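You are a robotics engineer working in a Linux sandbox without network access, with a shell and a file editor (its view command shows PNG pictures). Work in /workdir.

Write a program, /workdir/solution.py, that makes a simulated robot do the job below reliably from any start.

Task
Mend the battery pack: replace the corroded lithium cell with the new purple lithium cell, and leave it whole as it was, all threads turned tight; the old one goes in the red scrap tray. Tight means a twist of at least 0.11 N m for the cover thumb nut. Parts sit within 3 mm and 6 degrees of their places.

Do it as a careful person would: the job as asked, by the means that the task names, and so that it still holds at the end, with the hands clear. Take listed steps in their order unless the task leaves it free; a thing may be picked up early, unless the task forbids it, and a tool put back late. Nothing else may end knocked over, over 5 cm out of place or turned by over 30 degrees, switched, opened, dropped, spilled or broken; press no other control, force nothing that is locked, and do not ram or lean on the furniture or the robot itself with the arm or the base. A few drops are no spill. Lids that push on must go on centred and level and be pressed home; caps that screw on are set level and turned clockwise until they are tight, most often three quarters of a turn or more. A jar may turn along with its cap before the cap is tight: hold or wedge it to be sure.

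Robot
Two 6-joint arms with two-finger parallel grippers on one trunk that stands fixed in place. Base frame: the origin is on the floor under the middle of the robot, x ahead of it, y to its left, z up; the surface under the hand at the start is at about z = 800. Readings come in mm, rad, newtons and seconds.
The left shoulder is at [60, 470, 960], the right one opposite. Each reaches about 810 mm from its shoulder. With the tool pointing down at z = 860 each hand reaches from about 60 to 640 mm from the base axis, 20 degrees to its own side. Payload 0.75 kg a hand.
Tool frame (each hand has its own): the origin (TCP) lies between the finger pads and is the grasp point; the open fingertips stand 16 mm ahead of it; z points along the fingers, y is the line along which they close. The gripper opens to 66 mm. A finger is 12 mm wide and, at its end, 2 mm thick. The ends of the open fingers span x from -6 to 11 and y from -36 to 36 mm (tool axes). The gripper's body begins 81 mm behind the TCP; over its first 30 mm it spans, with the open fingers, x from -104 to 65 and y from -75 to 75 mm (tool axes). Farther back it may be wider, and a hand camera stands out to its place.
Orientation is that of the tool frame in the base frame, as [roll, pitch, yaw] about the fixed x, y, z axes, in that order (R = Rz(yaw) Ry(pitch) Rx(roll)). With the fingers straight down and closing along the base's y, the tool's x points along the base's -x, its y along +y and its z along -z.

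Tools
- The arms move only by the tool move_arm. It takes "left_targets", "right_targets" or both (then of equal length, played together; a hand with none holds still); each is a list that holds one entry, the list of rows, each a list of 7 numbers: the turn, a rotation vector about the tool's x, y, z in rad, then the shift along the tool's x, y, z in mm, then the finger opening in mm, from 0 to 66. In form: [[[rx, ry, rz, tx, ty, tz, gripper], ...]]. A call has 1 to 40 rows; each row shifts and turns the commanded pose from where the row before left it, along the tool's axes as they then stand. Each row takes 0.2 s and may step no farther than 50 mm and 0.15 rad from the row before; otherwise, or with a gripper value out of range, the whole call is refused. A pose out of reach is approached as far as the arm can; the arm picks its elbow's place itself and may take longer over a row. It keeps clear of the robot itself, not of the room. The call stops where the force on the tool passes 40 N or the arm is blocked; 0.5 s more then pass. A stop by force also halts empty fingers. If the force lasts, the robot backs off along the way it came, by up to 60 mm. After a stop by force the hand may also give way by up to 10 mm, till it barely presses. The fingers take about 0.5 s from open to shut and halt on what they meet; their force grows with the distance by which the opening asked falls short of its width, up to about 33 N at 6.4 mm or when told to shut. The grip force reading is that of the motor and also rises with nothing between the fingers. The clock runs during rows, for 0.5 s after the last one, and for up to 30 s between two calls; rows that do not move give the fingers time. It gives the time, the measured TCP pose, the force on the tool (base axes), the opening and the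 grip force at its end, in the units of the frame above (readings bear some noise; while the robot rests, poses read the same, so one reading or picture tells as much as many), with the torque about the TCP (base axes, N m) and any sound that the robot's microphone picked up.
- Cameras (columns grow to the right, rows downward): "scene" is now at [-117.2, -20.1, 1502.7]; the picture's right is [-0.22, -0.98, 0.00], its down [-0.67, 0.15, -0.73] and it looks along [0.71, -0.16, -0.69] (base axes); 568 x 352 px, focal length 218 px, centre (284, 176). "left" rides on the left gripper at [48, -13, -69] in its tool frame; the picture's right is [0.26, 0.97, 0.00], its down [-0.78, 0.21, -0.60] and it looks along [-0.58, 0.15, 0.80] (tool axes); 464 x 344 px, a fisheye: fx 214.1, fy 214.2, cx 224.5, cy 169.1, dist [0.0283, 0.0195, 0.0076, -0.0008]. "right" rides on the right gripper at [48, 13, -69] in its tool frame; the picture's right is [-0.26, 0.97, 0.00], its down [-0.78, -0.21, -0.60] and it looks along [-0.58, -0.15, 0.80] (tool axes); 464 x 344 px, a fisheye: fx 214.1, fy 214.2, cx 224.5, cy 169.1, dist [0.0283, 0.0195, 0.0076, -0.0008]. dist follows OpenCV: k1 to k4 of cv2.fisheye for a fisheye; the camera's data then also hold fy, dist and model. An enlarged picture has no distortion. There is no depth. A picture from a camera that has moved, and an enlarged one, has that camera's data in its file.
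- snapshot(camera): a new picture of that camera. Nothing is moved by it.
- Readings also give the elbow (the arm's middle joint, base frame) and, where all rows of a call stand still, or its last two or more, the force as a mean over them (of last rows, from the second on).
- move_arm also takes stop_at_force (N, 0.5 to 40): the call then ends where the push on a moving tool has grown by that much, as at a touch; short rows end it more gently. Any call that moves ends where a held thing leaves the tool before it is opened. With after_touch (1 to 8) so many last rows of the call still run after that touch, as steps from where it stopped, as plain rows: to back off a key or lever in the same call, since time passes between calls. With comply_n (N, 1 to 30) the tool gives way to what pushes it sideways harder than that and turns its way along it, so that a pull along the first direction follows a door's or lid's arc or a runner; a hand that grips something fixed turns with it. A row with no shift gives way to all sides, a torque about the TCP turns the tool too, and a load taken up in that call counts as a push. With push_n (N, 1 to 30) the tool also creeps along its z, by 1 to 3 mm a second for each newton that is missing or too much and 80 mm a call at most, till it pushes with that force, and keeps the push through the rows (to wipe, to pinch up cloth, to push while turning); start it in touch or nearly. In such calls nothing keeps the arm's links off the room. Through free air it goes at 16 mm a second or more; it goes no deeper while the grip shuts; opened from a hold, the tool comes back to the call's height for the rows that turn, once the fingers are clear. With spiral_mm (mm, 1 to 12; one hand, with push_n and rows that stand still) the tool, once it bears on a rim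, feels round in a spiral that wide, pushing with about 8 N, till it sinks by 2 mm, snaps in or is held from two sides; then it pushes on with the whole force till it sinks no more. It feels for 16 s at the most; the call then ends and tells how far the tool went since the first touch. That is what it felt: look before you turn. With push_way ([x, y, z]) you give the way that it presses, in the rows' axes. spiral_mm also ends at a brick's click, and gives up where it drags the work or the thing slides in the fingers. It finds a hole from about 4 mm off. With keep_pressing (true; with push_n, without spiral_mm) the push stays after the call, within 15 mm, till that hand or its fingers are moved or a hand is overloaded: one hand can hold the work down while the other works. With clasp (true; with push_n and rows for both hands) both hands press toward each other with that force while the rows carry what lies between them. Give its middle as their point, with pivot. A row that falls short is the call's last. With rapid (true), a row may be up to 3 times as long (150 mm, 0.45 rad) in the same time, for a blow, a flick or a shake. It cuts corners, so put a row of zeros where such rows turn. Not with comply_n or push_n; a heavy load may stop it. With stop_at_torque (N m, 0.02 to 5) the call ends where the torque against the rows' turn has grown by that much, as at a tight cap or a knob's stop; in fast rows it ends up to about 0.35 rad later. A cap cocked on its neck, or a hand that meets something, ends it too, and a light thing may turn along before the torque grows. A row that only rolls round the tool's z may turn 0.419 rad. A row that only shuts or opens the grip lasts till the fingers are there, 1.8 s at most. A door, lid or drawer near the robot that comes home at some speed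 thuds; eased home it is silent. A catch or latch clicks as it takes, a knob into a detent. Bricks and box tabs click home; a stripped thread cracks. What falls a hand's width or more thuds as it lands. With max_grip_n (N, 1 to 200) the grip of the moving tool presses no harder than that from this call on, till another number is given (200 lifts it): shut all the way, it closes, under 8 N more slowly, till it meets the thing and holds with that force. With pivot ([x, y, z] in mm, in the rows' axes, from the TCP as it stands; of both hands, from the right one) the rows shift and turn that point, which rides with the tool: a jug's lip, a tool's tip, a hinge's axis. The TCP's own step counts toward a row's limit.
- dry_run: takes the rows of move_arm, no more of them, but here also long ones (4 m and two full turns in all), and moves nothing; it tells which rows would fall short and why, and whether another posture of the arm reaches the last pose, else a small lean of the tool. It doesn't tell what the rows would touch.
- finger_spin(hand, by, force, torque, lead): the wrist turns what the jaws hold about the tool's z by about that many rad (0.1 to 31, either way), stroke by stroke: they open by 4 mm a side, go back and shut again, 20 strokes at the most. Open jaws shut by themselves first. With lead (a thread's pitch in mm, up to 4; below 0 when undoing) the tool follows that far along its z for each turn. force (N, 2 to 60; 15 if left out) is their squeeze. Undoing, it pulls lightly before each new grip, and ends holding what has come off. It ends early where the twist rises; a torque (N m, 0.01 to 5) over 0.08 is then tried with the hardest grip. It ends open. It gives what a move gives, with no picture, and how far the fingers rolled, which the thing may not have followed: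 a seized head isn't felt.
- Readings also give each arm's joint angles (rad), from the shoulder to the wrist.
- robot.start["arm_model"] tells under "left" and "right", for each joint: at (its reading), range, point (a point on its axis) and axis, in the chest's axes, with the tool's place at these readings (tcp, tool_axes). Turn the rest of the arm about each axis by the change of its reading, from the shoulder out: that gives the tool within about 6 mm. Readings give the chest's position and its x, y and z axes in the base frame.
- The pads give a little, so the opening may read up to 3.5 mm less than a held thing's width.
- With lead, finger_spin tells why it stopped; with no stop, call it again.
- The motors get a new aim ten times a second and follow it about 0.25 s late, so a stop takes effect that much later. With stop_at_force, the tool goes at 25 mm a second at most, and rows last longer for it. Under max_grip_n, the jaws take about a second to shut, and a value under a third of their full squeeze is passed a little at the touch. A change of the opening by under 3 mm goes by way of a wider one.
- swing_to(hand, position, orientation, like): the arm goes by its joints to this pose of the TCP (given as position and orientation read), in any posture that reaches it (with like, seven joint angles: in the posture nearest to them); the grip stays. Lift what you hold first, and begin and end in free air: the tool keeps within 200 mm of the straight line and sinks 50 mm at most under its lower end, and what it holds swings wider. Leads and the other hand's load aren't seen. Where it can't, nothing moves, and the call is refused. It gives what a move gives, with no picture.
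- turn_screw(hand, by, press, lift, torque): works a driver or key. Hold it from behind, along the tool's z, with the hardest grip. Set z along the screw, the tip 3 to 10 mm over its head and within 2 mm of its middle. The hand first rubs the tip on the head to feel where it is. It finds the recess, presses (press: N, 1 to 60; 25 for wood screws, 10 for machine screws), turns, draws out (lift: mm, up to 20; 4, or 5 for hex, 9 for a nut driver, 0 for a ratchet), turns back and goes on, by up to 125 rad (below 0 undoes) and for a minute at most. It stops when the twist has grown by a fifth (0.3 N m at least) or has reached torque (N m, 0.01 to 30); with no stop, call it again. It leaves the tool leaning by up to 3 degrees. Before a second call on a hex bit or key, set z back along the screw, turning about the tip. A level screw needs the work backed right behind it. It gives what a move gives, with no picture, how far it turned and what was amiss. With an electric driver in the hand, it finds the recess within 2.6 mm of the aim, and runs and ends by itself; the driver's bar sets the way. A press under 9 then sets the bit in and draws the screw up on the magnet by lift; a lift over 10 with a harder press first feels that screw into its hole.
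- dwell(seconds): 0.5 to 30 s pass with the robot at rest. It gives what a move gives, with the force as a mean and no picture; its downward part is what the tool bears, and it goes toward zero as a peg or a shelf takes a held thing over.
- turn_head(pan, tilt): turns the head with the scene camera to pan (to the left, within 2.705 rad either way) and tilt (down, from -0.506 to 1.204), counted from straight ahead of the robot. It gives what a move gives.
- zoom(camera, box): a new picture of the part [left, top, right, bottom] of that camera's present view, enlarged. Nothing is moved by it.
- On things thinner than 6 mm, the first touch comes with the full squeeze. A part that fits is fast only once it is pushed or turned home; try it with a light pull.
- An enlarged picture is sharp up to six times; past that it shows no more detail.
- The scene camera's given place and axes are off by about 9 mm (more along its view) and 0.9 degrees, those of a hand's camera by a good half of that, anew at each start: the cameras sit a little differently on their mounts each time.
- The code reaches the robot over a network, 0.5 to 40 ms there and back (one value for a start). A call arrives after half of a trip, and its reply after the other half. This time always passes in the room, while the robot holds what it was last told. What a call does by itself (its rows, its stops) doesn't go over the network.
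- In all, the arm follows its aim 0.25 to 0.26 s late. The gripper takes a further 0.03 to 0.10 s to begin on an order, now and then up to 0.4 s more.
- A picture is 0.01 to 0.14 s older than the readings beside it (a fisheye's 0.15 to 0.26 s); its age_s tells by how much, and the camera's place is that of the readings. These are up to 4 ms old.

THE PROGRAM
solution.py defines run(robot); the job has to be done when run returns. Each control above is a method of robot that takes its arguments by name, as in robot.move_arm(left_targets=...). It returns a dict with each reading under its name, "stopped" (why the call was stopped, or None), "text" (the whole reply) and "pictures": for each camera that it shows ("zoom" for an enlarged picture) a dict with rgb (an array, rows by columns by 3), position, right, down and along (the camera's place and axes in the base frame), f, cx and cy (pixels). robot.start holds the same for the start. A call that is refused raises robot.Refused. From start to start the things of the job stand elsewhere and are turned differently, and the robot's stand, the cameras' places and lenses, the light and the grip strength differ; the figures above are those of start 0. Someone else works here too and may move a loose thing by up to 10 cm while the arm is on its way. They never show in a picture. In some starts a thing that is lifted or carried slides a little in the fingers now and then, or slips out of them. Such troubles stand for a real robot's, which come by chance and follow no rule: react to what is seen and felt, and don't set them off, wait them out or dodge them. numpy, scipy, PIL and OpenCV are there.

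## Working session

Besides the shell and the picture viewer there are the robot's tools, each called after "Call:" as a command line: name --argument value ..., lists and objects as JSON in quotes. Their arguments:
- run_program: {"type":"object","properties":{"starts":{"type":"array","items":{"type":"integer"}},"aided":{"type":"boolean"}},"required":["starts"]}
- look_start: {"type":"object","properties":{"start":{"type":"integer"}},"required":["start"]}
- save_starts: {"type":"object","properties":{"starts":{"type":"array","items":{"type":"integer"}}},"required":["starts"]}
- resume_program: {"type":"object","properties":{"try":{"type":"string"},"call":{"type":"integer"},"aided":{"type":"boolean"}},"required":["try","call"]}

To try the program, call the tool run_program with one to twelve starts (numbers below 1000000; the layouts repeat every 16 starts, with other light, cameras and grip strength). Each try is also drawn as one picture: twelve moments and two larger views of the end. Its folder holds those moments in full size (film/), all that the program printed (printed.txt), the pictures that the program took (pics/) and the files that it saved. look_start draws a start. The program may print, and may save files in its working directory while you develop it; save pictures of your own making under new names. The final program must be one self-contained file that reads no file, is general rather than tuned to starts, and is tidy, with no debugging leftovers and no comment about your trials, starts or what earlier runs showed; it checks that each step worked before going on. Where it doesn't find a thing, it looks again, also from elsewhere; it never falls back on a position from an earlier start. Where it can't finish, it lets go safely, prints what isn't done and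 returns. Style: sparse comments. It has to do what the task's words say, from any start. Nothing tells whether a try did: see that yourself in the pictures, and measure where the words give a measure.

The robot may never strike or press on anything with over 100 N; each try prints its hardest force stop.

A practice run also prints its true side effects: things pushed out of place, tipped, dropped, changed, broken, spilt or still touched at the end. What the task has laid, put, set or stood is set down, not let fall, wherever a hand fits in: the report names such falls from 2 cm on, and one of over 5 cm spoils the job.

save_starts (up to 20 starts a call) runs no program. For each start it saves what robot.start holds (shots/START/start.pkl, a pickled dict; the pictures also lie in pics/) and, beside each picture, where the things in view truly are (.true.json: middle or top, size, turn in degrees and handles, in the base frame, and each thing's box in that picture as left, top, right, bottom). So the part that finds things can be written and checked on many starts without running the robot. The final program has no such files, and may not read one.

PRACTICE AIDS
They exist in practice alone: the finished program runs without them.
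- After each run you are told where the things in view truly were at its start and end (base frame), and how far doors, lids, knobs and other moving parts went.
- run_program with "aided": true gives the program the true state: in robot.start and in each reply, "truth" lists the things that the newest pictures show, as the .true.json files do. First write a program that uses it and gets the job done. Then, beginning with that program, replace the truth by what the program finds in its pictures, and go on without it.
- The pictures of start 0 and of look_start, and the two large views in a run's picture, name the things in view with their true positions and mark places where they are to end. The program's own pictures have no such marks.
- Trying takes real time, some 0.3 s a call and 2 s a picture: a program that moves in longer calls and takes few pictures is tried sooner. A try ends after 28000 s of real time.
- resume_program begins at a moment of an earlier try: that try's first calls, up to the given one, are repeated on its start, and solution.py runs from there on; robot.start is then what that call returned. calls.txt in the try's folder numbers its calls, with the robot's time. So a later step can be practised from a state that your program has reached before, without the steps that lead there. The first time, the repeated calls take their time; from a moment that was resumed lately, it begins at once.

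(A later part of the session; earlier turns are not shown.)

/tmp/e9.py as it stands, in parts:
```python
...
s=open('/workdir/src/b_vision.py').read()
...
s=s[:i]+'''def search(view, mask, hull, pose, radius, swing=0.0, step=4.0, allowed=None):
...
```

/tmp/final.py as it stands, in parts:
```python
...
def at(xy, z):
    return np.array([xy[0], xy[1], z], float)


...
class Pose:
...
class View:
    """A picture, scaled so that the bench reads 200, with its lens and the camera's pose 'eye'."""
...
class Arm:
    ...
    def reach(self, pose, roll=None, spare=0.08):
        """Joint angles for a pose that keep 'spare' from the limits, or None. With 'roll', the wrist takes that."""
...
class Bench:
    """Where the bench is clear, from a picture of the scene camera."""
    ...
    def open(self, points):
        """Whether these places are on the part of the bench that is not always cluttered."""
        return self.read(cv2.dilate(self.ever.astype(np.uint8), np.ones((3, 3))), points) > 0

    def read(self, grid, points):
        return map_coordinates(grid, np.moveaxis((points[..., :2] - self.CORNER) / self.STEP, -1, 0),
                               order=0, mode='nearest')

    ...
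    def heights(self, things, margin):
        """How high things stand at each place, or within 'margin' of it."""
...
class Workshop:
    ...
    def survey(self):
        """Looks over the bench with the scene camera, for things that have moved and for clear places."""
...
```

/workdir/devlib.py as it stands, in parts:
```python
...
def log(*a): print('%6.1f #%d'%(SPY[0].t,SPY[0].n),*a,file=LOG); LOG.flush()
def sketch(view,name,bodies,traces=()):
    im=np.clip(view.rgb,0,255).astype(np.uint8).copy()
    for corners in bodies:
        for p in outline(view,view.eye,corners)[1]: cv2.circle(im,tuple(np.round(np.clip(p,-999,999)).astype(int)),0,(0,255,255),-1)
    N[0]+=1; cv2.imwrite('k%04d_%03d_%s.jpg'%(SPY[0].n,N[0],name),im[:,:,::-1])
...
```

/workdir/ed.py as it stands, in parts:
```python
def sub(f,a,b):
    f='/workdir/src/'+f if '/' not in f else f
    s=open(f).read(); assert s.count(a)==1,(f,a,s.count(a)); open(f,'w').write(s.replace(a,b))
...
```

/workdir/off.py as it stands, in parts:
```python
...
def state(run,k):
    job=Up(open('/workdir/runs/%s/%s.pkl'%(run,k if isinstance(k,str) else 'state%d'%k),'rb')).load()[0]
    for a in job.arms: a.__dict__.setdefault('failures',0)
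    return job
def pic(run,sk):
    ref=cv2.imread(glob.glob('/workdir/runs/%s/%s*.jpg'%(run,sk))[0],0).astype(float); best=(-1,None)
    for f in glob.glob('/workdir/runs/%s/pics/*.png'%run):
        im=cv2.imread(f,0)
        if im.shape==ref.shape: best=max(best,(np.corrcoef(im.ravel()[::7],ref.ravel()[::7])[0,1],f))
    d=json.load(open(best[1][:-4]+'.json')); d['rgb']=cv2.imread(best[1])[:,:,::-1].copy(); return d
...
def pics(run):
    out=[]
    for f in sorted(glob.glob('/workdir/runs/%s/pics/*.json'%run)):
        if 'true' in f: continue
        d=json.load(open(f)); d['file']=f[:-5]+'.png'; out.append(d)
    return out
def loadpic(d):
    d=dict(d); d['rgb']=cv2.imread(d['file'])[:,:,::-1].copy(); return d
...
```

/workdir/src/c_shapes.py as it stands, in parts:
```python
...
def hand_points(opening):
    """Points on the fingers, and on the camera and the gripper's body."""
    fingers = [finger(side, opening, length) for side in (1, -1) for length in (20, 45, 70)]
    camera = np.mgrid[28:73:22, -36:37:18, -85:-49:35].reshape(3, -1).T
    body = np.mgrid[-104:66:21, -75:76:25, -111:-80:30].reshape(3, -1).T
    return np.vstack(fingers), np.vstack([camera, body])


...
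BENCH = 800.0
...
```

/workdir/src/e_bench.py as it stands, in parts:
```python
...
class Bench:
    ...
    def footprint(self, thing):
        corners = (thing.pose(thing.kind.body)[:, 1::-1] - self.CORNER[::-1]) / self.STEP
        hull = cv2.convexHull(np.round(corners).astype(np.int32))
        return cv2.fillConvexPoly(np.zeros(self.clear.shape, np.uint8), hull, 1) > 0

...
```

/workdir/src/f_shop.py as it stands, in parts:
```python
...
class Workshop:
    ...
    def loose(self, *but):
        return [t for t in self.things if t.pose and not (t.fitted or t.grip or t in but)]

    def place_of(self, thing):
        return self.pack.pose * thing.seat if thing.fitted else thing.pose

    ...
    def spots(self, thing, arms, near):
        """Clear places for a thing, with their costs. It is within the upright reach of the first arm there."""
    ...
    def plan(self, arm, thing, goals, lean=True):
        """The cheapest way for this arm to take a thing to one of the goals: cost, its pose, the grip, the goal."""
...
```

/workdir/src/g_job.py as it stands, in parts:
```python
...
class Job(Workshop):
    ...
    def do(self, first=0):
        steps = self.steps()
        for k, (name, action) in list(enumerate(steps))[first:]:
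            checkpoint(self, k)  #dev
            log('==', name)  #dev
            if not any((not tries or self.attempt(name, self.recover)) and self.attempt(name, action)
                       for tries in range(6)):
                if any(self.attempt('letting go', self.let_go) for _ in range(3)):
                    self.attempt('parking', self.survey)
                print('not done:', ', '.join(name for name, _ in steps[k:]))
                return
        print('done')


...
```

```bash
cd /workdir && grep "survey the pack" runs/061_start108/log.txt | sed -n 10,13p; grep -n "put the cover\|move the cover\|grasp the cover" runs/061_start108/log.txt | head; cat off.py; sed -n 1,140p src/e_bench.py
```

```text
 473.4 #401 survey the pack [323.3 164.6 800.2] yaw 84.1 the scrap tray [320.8 -94.5 801.4] yaw 25.4 the new cell [417.4  70.6 799.2] yaw 1.4 the cover [340.7 400.3 800. ] yaw -179.8 the contact board [433.1 279.9 800. ] yaw 120.1 the corroded cell [362.   17.7 800. ] yaw -67.6 thumb nut 1 [340.7 315.2 800. ] yaw -22.7 thumb nut 2 [288.6  16.5 800. ] yaw -67.6
 533.0 #452 survey the pack [323.3 164.6 800.2] yaw 84.1 the scrap tray [319.2 -94.1 800.5] yaw 24.0 the new cell [417.4  70.6 799.2] yaw 1.4 the cover [340.7 400.3 800. ] yaw -179.8 the contact board [433.1 279.9 800. ] yaw 120.1 the corroded cell [324.7 -99.3 803.1] yaw -64.1 thumb nut 1 [340.7 315.2 800. ] yaw -22.7 thumb nut 2 [288.6  16.5 800. ] yaw -67.6
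 586.4 #498 survey the pack [323.4 164.7 800. ] yaw 84.2 the scrap tray [319.2 -94.1 800.5] yaw 24.0 the cover [340.7 400.3 800. ] yaw -179.8 the contact board [433.1 279.9 800. ] yaw 120.1 the corroded cell [324.7 -99.3 803.1] yaw -64.1 thumb nut 1 [340.7 315.2 800. ] yaw -22.7 thumb nut 2 [288.6  16.5 800. ] yaw -67.6
 633.1 #541 survey the pack [323.2 165.  799.9] yaw 84.2 the scrap tray [319.2 -94.1 800.5] yaw 24.0 the cover [340.7 400.3 800. ] yaw -179.8 the corroded cell [324.7 -99.3 803.1] yaw -64.1 thumb nut 1 [340.7 315.2 800. ] yaw -22.7 thumb nut 2 [288.6  16.5 800. ] yaw -67.6
97: 336.3 #286 grasp the cover miss [ 0.19 -0.4   0.38] q [ 0.9   0.32  1.83 -0.01  0.99 -0.77] lean 0.00
99: 349.7 #296 put the cover [340. 400. 800.] yaw 180.0 z -1 F 3 18 height 1.4
245: 648.8 #555 move the cover [255.38    inf]
250: 665.3 #571 grasp the cover miss [ 0.25 -0.02 -0.06] q [0.22 0.28 2.12 0.07 1.04 0.17] lean 0.30
252: 677.7 #582 put the cover [440. 556. 800.] yaw -90.0 z -6 F 2 19 height 1.9
287: 751.9 #644 move the cover [429.13    inf]
288: 751.9 #644 TROUBLE putting back the cover neither hand can move the cover 
302: 777.2 #661 move the cover [227.22    inf]
307: 793.5 #677 grasp the cover miss [ 0.28 -0.18  0.26] q [-0.38  0.31  2.02 -0.01  0.81  1.2 ] lean 0.00
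309: 804.8 #687 put the cover [344. 444. 800.] yaw 180.0 z -1 F 2 19 height 1.6
# offline helpers: load a run's checkpoint and its pictures
import os,sys,glob,json,pickle,time
_cwd=os.getcwd(); os.chdir('/tmp')
exec(''.join(open(f).read() for f in sorted(glob.glob('/workdir/src/[a-g]_*.py')))+open('/workdir/devlib.py').read())
os.chdir(_cwd)
class _S: t=0; n=0
SPY[0]=_S()
def state(run,k):
    job=Up(open('/workdir/runs/%s/%s.pkl'%(run,k if isinstance(k,str) else 'state%d'%k),'rb')).load()[0]
    for a in job.arms: a.__dict__.setdefault('failures',0)
    return job
def pic(run,sk):
    ref=cv2.imread(glob.glob('/workdir/runs/%s/%s*.jpg'%(run,sk))[0],0).astype(float); best=(-1,None)
    for f in glob.glob('/workdir/runs/%s/pics/*.png'%run):
        im=cv2.imread(f,0)
        if im.shape==ref.shape: best=max(best,(np.corrcoef(im.ravel()[::7],ref.ravel()[::7])[0,1],f))
    d=json.load(open(best[1][:-4]+'.json')); d['rgb']=cv2.imread(best[1])[:,:,::-1].copy(); return d
def inhand(arm,d,opening):
    v=View(d,arm.white); v.tool=Pose(); v.eye=arm.mount; v.opening=opening
    v.hidden=v.shadow([finger(s,opening,70) for s in (1,-1)],4); return v
def draw(view,bodies,traces=()):
    im=np.clip(view.rgb,0,255).astype(np.uint8).copy()
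    im[view.hidden>0]=im[view.hidden>0]//2+np.array([0,0,60],np.uint8)
    for corners in bodies:
        for p in outline(view,view.eye,corners)[1]: cv2.circle(im,tuple(np.round(p).astype(int)),0,(0,255,255),-1)
    for t in traces:
        for p in t.found: cv2.circle(im,tuple(np.round(p).astype(int)),1,(255,255,0),-1)
    return im[:,:,::-1]

def pics(run):
    out=[]
    for f in sorted(glob.glob('/workdir/runs/%s/pics/*.json'%run)):
        if 'true' in f: continue
        d=json.load(open(f)); d['file']=f[:-5]+'.png'; out.append(d)
    return out
def loadpic(d):
    d=dict(d); d['rgb']=cv2.imread(d['file'])[:,:,::-1].copy(); return d
class Rec: pass
def fits(run,caller=None,name=None):
    P_=pics(run); keys=np.array([[*d['position'],d['f'],d['cx']] for d in P_])
    with open('/workdir/runs/%s/fits.pkl'%run,'rb') as f:
        while True:
            try: n,c,vs,pl,pose,spread,reaches,res,share=pickle.load(f)
            except EOFError: return
            if caller and c not in caller or name and pl not in name: continue
            r=Rec(); r.n,r.caller,r.name,r.parts,r.pose,r.spread,r.reaches,r.result,r.share=n,c,pl,eval(pl),Pose(*pose),spread,reaches,Pose(*res),share
            r.views=[]
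            for key,white,p,R,hid,op,tool in vs:
                d=np.abs(keys-key[:5]).sum(1); c=[loadpic(P_[i]) for i in np.where(d<d.min()+.3)[0]]
                v=View(min(c,key=lambda p:abs(int(p['rgb'].astype(np.int64).sum())-key[5])) if len(key)>5 else c[-1],white); v.eye=Pose(p,R); v.hidden=cv2.imdecode(hid,0); v.opening=op
                if tool: v.tool=Pose(*tool)
                r.views.append(v)
            yield r


# ---------------------------------------------------------------- the bench

class Bench:
    """Where the bench is clear, from a picture of the scene camera."""

    STEP = 4.0
    CORNER = np.array([140.0, -480.0])
    GRID = CORNER + STEP * np.moveaxis(np.mgrid[:150, :260], 0, -1)
    CLUTTER = 45.0

    def __init__(self, view, things, before=None):
        pixels = view.pixels(np.dstack([self.GRID, np.full(self.GRID.shape[:2], BENCH)]))
        grey = cv2.GaussianBlur(view.rgb.min(2), (0, 0), 1.2)
        slope = np.hypot(*np.gradient(grey)) / (grey + 20)
        plain = (slope < 0.022) & (view.hsv[1] < 0.2) & (grey > 70)
        labels = cv2.connectedComponents(plain.astype(np.uint8), connectivity=4)[1]
        bench = labels == 1 + np.bincount(labels[plain], grey[plain] ** 2)[1:].argmax()
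        bench = cv2.dilate(bench.astype(np.uint8), np.ones((3, 3)))
        self.clear = (sample(bench, pixels, 0) > 0) & view.inside(pixels)
        self.behind = {t: sample(view.shadow([t.pose(t.kind.body)], 9), pixels, 0) > 0 for t in things}
        self.unseen = np.any([np.zeros_like(self.clear), *self.behind.values()], axis=0)
        self.ever = self.clear | self.unseen | (before.ever if before else False)

    def open(self, points):
        """Whether these places are on the part of the bench that is not always cluttered."""
        return self.read(cv2.dilate(self.ever.astype(np.uint8), np.ones((3, 3))), points) > 0

    def read(self, grid, points):
        return map_coordinates(grid, np.moveaxis((points[..., :2] - self.CORNER) / self.STEP, -1, 0),
                               order=0, mode='nearest')

    def footprint(self, thing):
        corners = (thing.pose(thing.kind.body)[:, 1::-1] - self.CORNER[::-1]) / self.STEP
        hull = cv2.convexHull(np.round(corners).astype(np.int32))
        return cv2.fillConvexPoly(np.zeros(self.clear.shape, np.uint8), hull, 1) > 0

    def heights(self, things, margin):
        """How high things stand at each place, or within 'margin' of it."""
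        grid = np.where(self.clear | self.unseen, 0, self.CLUTTER).astype(np.float32)
        grid = cv2.morphologyEx(grid, cv2.MORPH_OPEN, np.ones((3, 3)))
        for thing in things:
            grid = np.maximum(grid, self.footprint(thing) * np.float32(thing.top - BENCH))
        size = 2 * int(margin / self.STEP) + 1
        return cv2.dilate(grid, cv2.getStructuringElement(cv2.MORPH_ELLIPSE, (size, size))) + BENCH

    def room(self, things, leaving):
        """The distance from each place to the nearest thing or edge, once 'leaving' has left."""
        free = self.clear
        if leaving in self.behind:
            close = cv2.dilate(self.footprint(leaving).astype(np.uint8), np.ones((9, 9))) > 0
            free = free | self.behind[leaving] & close
        for thing in things:
            free = free & ~self.footprint(thing)
        return cv2.distanceTransform(free.astype(np.uint8), cv2.DIST_L2, 5) * self.STEP
```

View /workdir/runs/061_start108/k0541_074_survey.jpg

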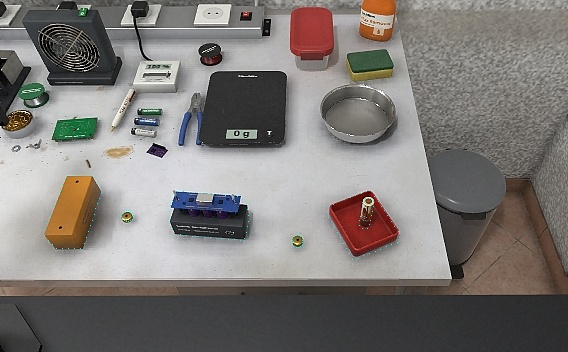

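```bash
cd /workdir && cat > /tmp/c.py <<'E'
exec(open('/workdir/off.py').read())
for k in (8,9):
    job=state('061_start108',k); arm=job.arm
    print(k,[ (t.name,t.fitted) for t in job.things], arm.handicap)
job=state('061_start108',8); arm=job.arm; thing=job.cover
kind,place=thing.kind,job.place_of(thing)
print(place.p)
seat=job.pack.pose*thing.seat
print(job.plan(arm,thing,[(seat,0.)],False)[0], job.plan(arm,thing,job.spots(thing,[arm,arm],thing.pose.p))[0])
fingers,body=hand_points(kind.width+20)
for flip in (0,np.pi):
    grip=job.grip(kind,0,flip)
    for nm,pose in (('src',place),('seat',seat)):
        tool=pose*grip; q=arm.reach(tool)
        print(flip,nm,q, arm.reach(Pose(at(tool.p, max(tool.p[2] + 30, BENCH + 125)), tool.R)) is not None)
        for margin in (4,16,28):
            o=job.bench.heights(job.loose(thing,None,job.pack),margin); e=job.bench.heights(job.loose(),margin)
            print('   ',margin,(job.bench.read(o,tool(fingers))-tool(fingers)[:,2]).max().round(1),(job.bench.read(e,tool(body))-tool(body)[:,2]+6).max().round(1))
g=job.bench.heights(job.loose(thing),4)-BENCH
cv2.imwrite('/tmp/g.png',cv2.resize(np.clip(g*3,0,255).astype(np.uint8)[::-1,::-1],None,fx=3,fy=3,interpolation=0))
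E
python3 /tmp/c.py
```

```text
8 [('the pack', False), ('the scrap tray', False), ('the new cell', True), ('the cover', False), ('the contact board', True), ('the corroded cell', False), ('thumb nut 1', False), ('thumb nut 2', False)] 0
9 [('the pack', False), ('the scrap tray', False), ('the new cell', True), ('the cover', True), ('the contact board', True), ('the corroded cell', False), ('thumb nut 1', False), ('thumb nut 2', False)] 0
[340.7  400.27 800.  ]
227.74607546626694 268.9300981973619
0 src [ 0.27  0.09  2.37 -0.    0.68 -2.87] True
    4 18.0 -20.0
    16 38.0 -20.0
    28 38.0 -20.0
0 seat [ 0.89  0.3   1.86 -0.    0.98  2.35] True
    4 -48.9 -10.9
    16 -48.9 -10.8
    28 -48.9 -10.8
3.141592653589793 src [0.27 0.11 2.35 0.   0.69 0.27] True
    4 18.0 -20.0
    16 38.0 -20.0
    28 38.0 -20.0
3.141592653589793 seat [ 0.89  0.31  1.84 -0.    0.99 -0.78] True
    4 -48.9 -10.9
    16 -48.9 -10.9
    28 -48.9 -10.9
```

View /tmp/g.png

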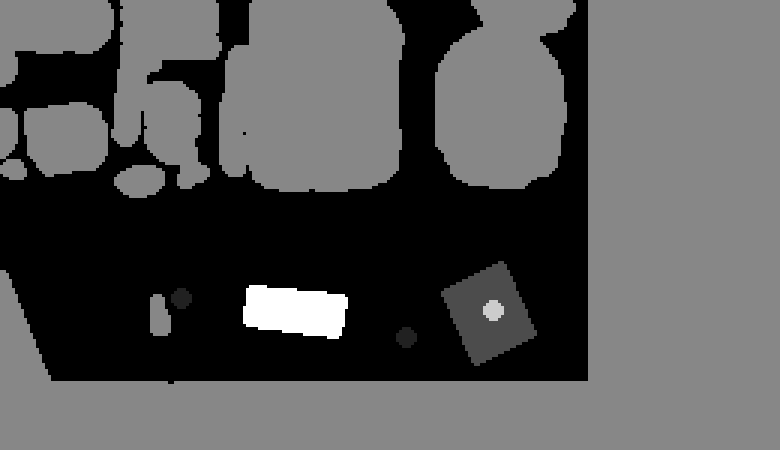

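```bash
cd /workdir && grep -n "Bench(" -B22 -A6 src/f_shop.py | cut -c1-160; grep -n "\.ever\|\.open(\|\.unseen\|\.clear" src/*.py | cut -c1-170
```

```text
31-    def park(self, arm):
32-        rest = Pose([240, arm.side * 400, 1050], fingers_down(0))
33-        if np.linalg.norm(arm.pose.p - rest.p) < 50:
34-            return
35-        if self.bench:
36-            self.travel(arm, arm.joints(rest), keep_height=True)
37-        else:
38-            arm.lift(max(1.0, 1000 - arm.pose.p[2]))
39-            arm.glide(rest, 40)
40-
41-    def overview(self):
42-        if self.frame is None:
43-            self.robot.turn_head(pan=0.0, tilt=0.9)
44-            wide = View(self.robot.snapshot(camera='scene')['pictures']['scene'])
45-            self.frame = wide.box(block(440, 800, BENCH, BENCH + 100) + [420, 30, 0]).tolist()
46-        return View(self.robot.zoom(camera='scene', box=self.frame)['pictures']['zoom'])
47-
48-    def survey(self):
49-        """Looks over the bench with the scene camera, for things that have moved and for clear places."""
50-        for arm in self.arms:
51-            self.park(arm)
52-        view = self.overview()
53:        bench = Bench(view, [])
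54-        for thing in self.things:
55-            if thing.fitted or thing.fallen or thing.pose and self.shows(view, thing, 14):
56-                continue
57-            if thing.pose is None or bench.clear[bench.footprint(thing)].mean() > 0.5:
58-                for pose in self.seek([view], thing, thing.pose, 0.4)[:1]:
59-                    self.relocate(thing, pose)
60:        self.bench = Bench(view, self.loose(), self.bench)
61-        log('survey', *['%s %s' % (t.name, P(t.pose)) for t in self.loose()])  #dev
62-        sketch(view, 'survey', [t.pose(t.kind.hull) for t in self.loose()])  #dev
63-        return view
64-
65-    def shows(self, view, thing, radius):
66-        """Where the view shows the thing near its known place, or None."""
src/e_bench.py:21:        self.clear = (sample(bench, pixels, 0) > 0) & view.inside(pixels)
src/e_bench.py:23:        self.unseen = np.any([np.zeros_like(self.clear), *self.behind.values()], axis=0)
src/e_bench.py:24:        self.ever = self.clear | self.unseen | (before.ever if before else False)
src/e_bench.py:28:        return self.read(cv2.dilate(self.ever.astype(np.uint8), np.ones((3, 3))), points) > 0
src/e_bench.py:37:        return cv2.fillConvexPoly(np.zeros(self.clear.shape, np.uint8), hull, 1) > 0
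src/e_bench.py:41:        grid = np.where(self.clear | self.unseen, 0, self.CLUTTER).astype(np.float32)
src/e_bench.py:50:        free = self.clear
src/f_shop.py:57:            if thing.pose is None or bench.clear[bench.footprint(thing)].mean() > 0.5:
src/f_shop.py:426:            self.bench.clear &= np.linalg.norm(self.bench.GRID - goal.p[:2], axis=-1) > 25
```

```bash
cd /workdir && cp -r src old/src_061 && grep -n "def loose" -A6 src/f_shop.py && cat > /tmp/e.py <<'E'
import sys; sys.path.insert(0,'/workdir')
from ed import sub
sub('src/e_bench.py','''        self.ever = self.clear | self.unseen | (before.ever if before else False)
''','''        self.ever = self.clear | self.unseen | (before.ever if before else False)
        self.once_clear = self.clear | (before.once_clear if before else False)
        self.shaded = np.zeros_like(self.clear)  # beside a thing, its shadow makes the bench look cluttered
        if not any(thing.fallen for thing in things):
            for thing in things:
                self.shaded |= self.once_clear & self.around(thing, 36)
''')
sub('src/e_bench.py','''    def heights(self, things, margin):''','''    def around(self, thing, margin):
        size = 2 * int(margin / self.STEP) + 1
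        return cv2.dilate(self.footprint(thing).astype(np.uint8), np.ones((size, size))) > 0

    def heights(self, things, margin):''')
sub('src/e_bench.py','np.where(self.clear | self.unseen, 0,','np.where(self.clear | self.unseen | self.shaded, 0,')
sub('src/e_bench.py','''            close = cv2.dilate(self.footprint(leaving).astype(np.uint8), np.ones((9, 9))) > 0
            free = free | self.behind[leaving] & close
''','''            free = free | self.behind[leaving] & self.around(leaving, 16)
''')
sub('src/g_job.py','for tries in range(6)):','for tries in range(8)):')
E
cat ed.py | head -20; python3 /tmp/e.py; diff -r old/src_061 src
```

```text
23:    def loose(self, *but):
24-        return [t for t in self.things if t.pose and not (t.fitted or t.grip or t in but)]
25-
26-    def place_of(self, thing):
27-        return self.pack.pose * thing.seat if thing.fitted else thing.pose
28-
29-    # finding
def sub(f,a,b):
    f='/workdir/src/'+f if '/' not in f else f
    s=open(f).read(); assert s.count(a)==1,(f,a,s.count(a)); open(f,'w').write(s.replace(a,b))
def between(f,a,b,new):
    f='/workdir/src/'+f
    s=open(f).read(); assert s.count(a)==1,(a,s.count(a)); i=s.index(a); j=s.index(b,i); open(f,'w').write(s[:i]+new+s[j:])
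diff -r old/src_061/e_bench.py src/e_bench.py
24a25,29
>         self.once_clear = self.clear | (before.once_clear if before else False)
>         self.shaded = np.zeros_like(self.clear)  # beside a thing, its shadow makes the bench look cluttered
>         if not any(thing.fallen for thing in things):
>             for thing in things:
>                 self.shaded |= self.once_clear & self.around(thing, 36)
38a44,47
>     def around(self, thing, margin):
>         size = 2 * int(margin / self.STEP) + 1
>         return cv2.dilate(self.footprint(thing).astype(np.uint8), np.ones((size, size))) > 0
> 
41c50
<         grid = np.where(self.clear | self.unseen, 0, self.CLUTTER).astype(np.float32)
---
>         grid = np.where(self.clear | self.unseen | self.shaded, 0, self.CLUTTER).astype(np.float32)
52,53c61
<             close = cv2.dilate(self.footprint(leaving).astype(np.uint8), np.ones((9, 9))) > 0
<             free = free | self.behind[leaving] & close
---
>             free = free | self.behind[leaving] & self.around(leaving, 16)
diff -r old/src_061/g_job.py src/g_job.py
607c607
<                        for tries in range(6)):
---
>                        for tries in range(8)):
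```

```bash
cd /workdir && cat > /tmp/c.py <<'E'
exec(open('/workdir/off.py').read())
import re
tiles=[]
for run in ('061_start108','061_start107','061_start123','061_start109'):
    cps={int(a):int(b) for a,b in re.findall(r'CHECKPOINT (\d+) call (\d+)',open('runs/%s/log.txt'%run).read())}
    surveys=sorted(os.path.basename(f) for f in glob.glob('runs/%s/*survey.jpg'%run))
    zooms=[d for d in pics(run) if d['position'][2]>1300 and d['f']>260]
    before=None
    for k in (1,4,7,8,9):
        job=state(run,k)
        i=next(i for i,s in enumerate(surveys) if int(s[1:5])>=cps[k])
        v=View(loadpic(zooms[i])) if len(zooms)==len(surveys) else View(pic(run,surveys[i][:-4]))
        b=Bench(v,job.loose(),before); before=b
        new=b.heights([],0); sh=b.shaded; b.shaded=np.zeros_like(sh); old=b.heights([],0); b.shaded=sh
        job.bench=b
        extra=''
        if k==8: extra=job.plan(job.arm,job.cover,[(job.pack.pose*job.cover.seat,0.)],False)[0]
        print(run,k,(old!=new).sum(),extra)
        im=np.dstack([np.clip((b.heights(job.loose(),0)-BENCH)*3,0,255).astype(np.uint8)]*3); im[old!=new]=(0,0,255)
        tiles.append(im[::-1,::-1])
cv2.imwrite('/tmp/g.png',np.vstack([np.hstack(tiles[i:i+5]) for i in range(0,len(tiles),5)]))
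E
timeout 120 python3 /tmp/c.py; python3 final.py; python3 -m pyflakes solution.py 2>/dev/null; diff old/final_060.py solution.py
```

```text
061_start108 1 0 
061_start108 4 115 
061_start108 7 62 
061_start108 8 56 2.1460754662669586
061_start108 9 0 
061_start107 1 0 
061_start107 4 14 
061_start107 7 0 
061_start107 8 1 2.847883158367174
061_start107 9 1 
061_start123 1 0 
061_start123 4 0 
061_start123 7 3 
061_start123 8 0 2.7951195334131627
061_start123 9 17 
061_start109 1 0 
061_start109 4 1 
061_start109 7 0 
061_start109 8 0 0.9465845710059543
061_start109 9 0 
once numpy
once __call__
once __mul__
undefined set() 1893 lines
832a833,837
>         self.once_clear = self.clear | (before.once_clear if before else False)
>         self.shaded = np.zeros_like(self.clear)  # beside a thing, its shadow makes the bench look cluttered
>         if not any(thing.fallen for thing in things):
>             for thing in things:
>                 self.shaded |= self.once_clear & self.around(thing, 36)
846a852,855
>     def around(self, thing, margin):
>         size = 2 * int(margin / self.STEP) + 1
>         return cv2.dilate(self.footprint(thing).astype(np.uint8), np.ones((size, size))) > 0
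> 
849c858
<         grid = np.where(self.clear | self.unseen, 0, self.CLUTTER).astype(np.float32)
---
>         grid = np.where(self.clear | self.unseen | self.shaded, 0, self.CLUTTER).astype(np.float32)
860,861c869
<             close = cv2.dilate(self.footprint(leaving).astype(np.uint8), np.ones((9, 9))) > 0
<             free = free | self.behind[leaving] & close
---
>             free = free | self.behind[leaving] & self.around(leaving, 16)
1876c1884
<                        for tries in range(6)):
---
>                        for tries in range(8)):
```

View /tmp/g.png

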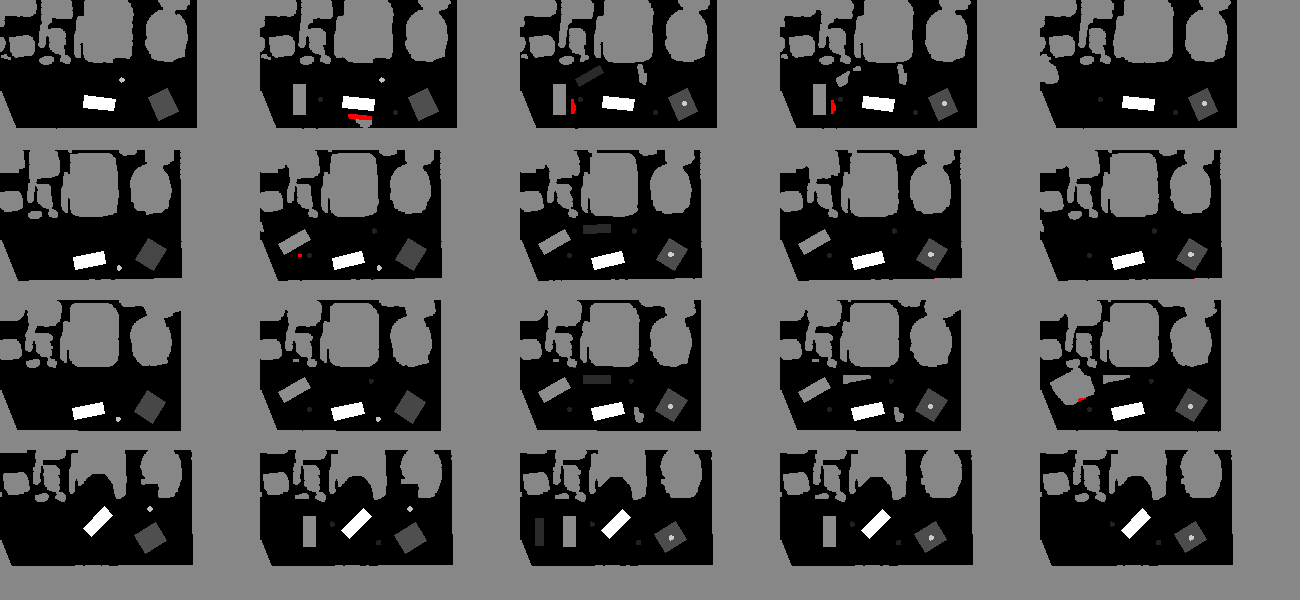

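```bash
cd /workdir && cp solution.py old/final_062.py && python3 -c "import ast;ast.parse(open('solution.py').read())" && grep -c "#dev\|log(\|sketch(\|open(.*['\"]" solution.py
```

```text
0
```

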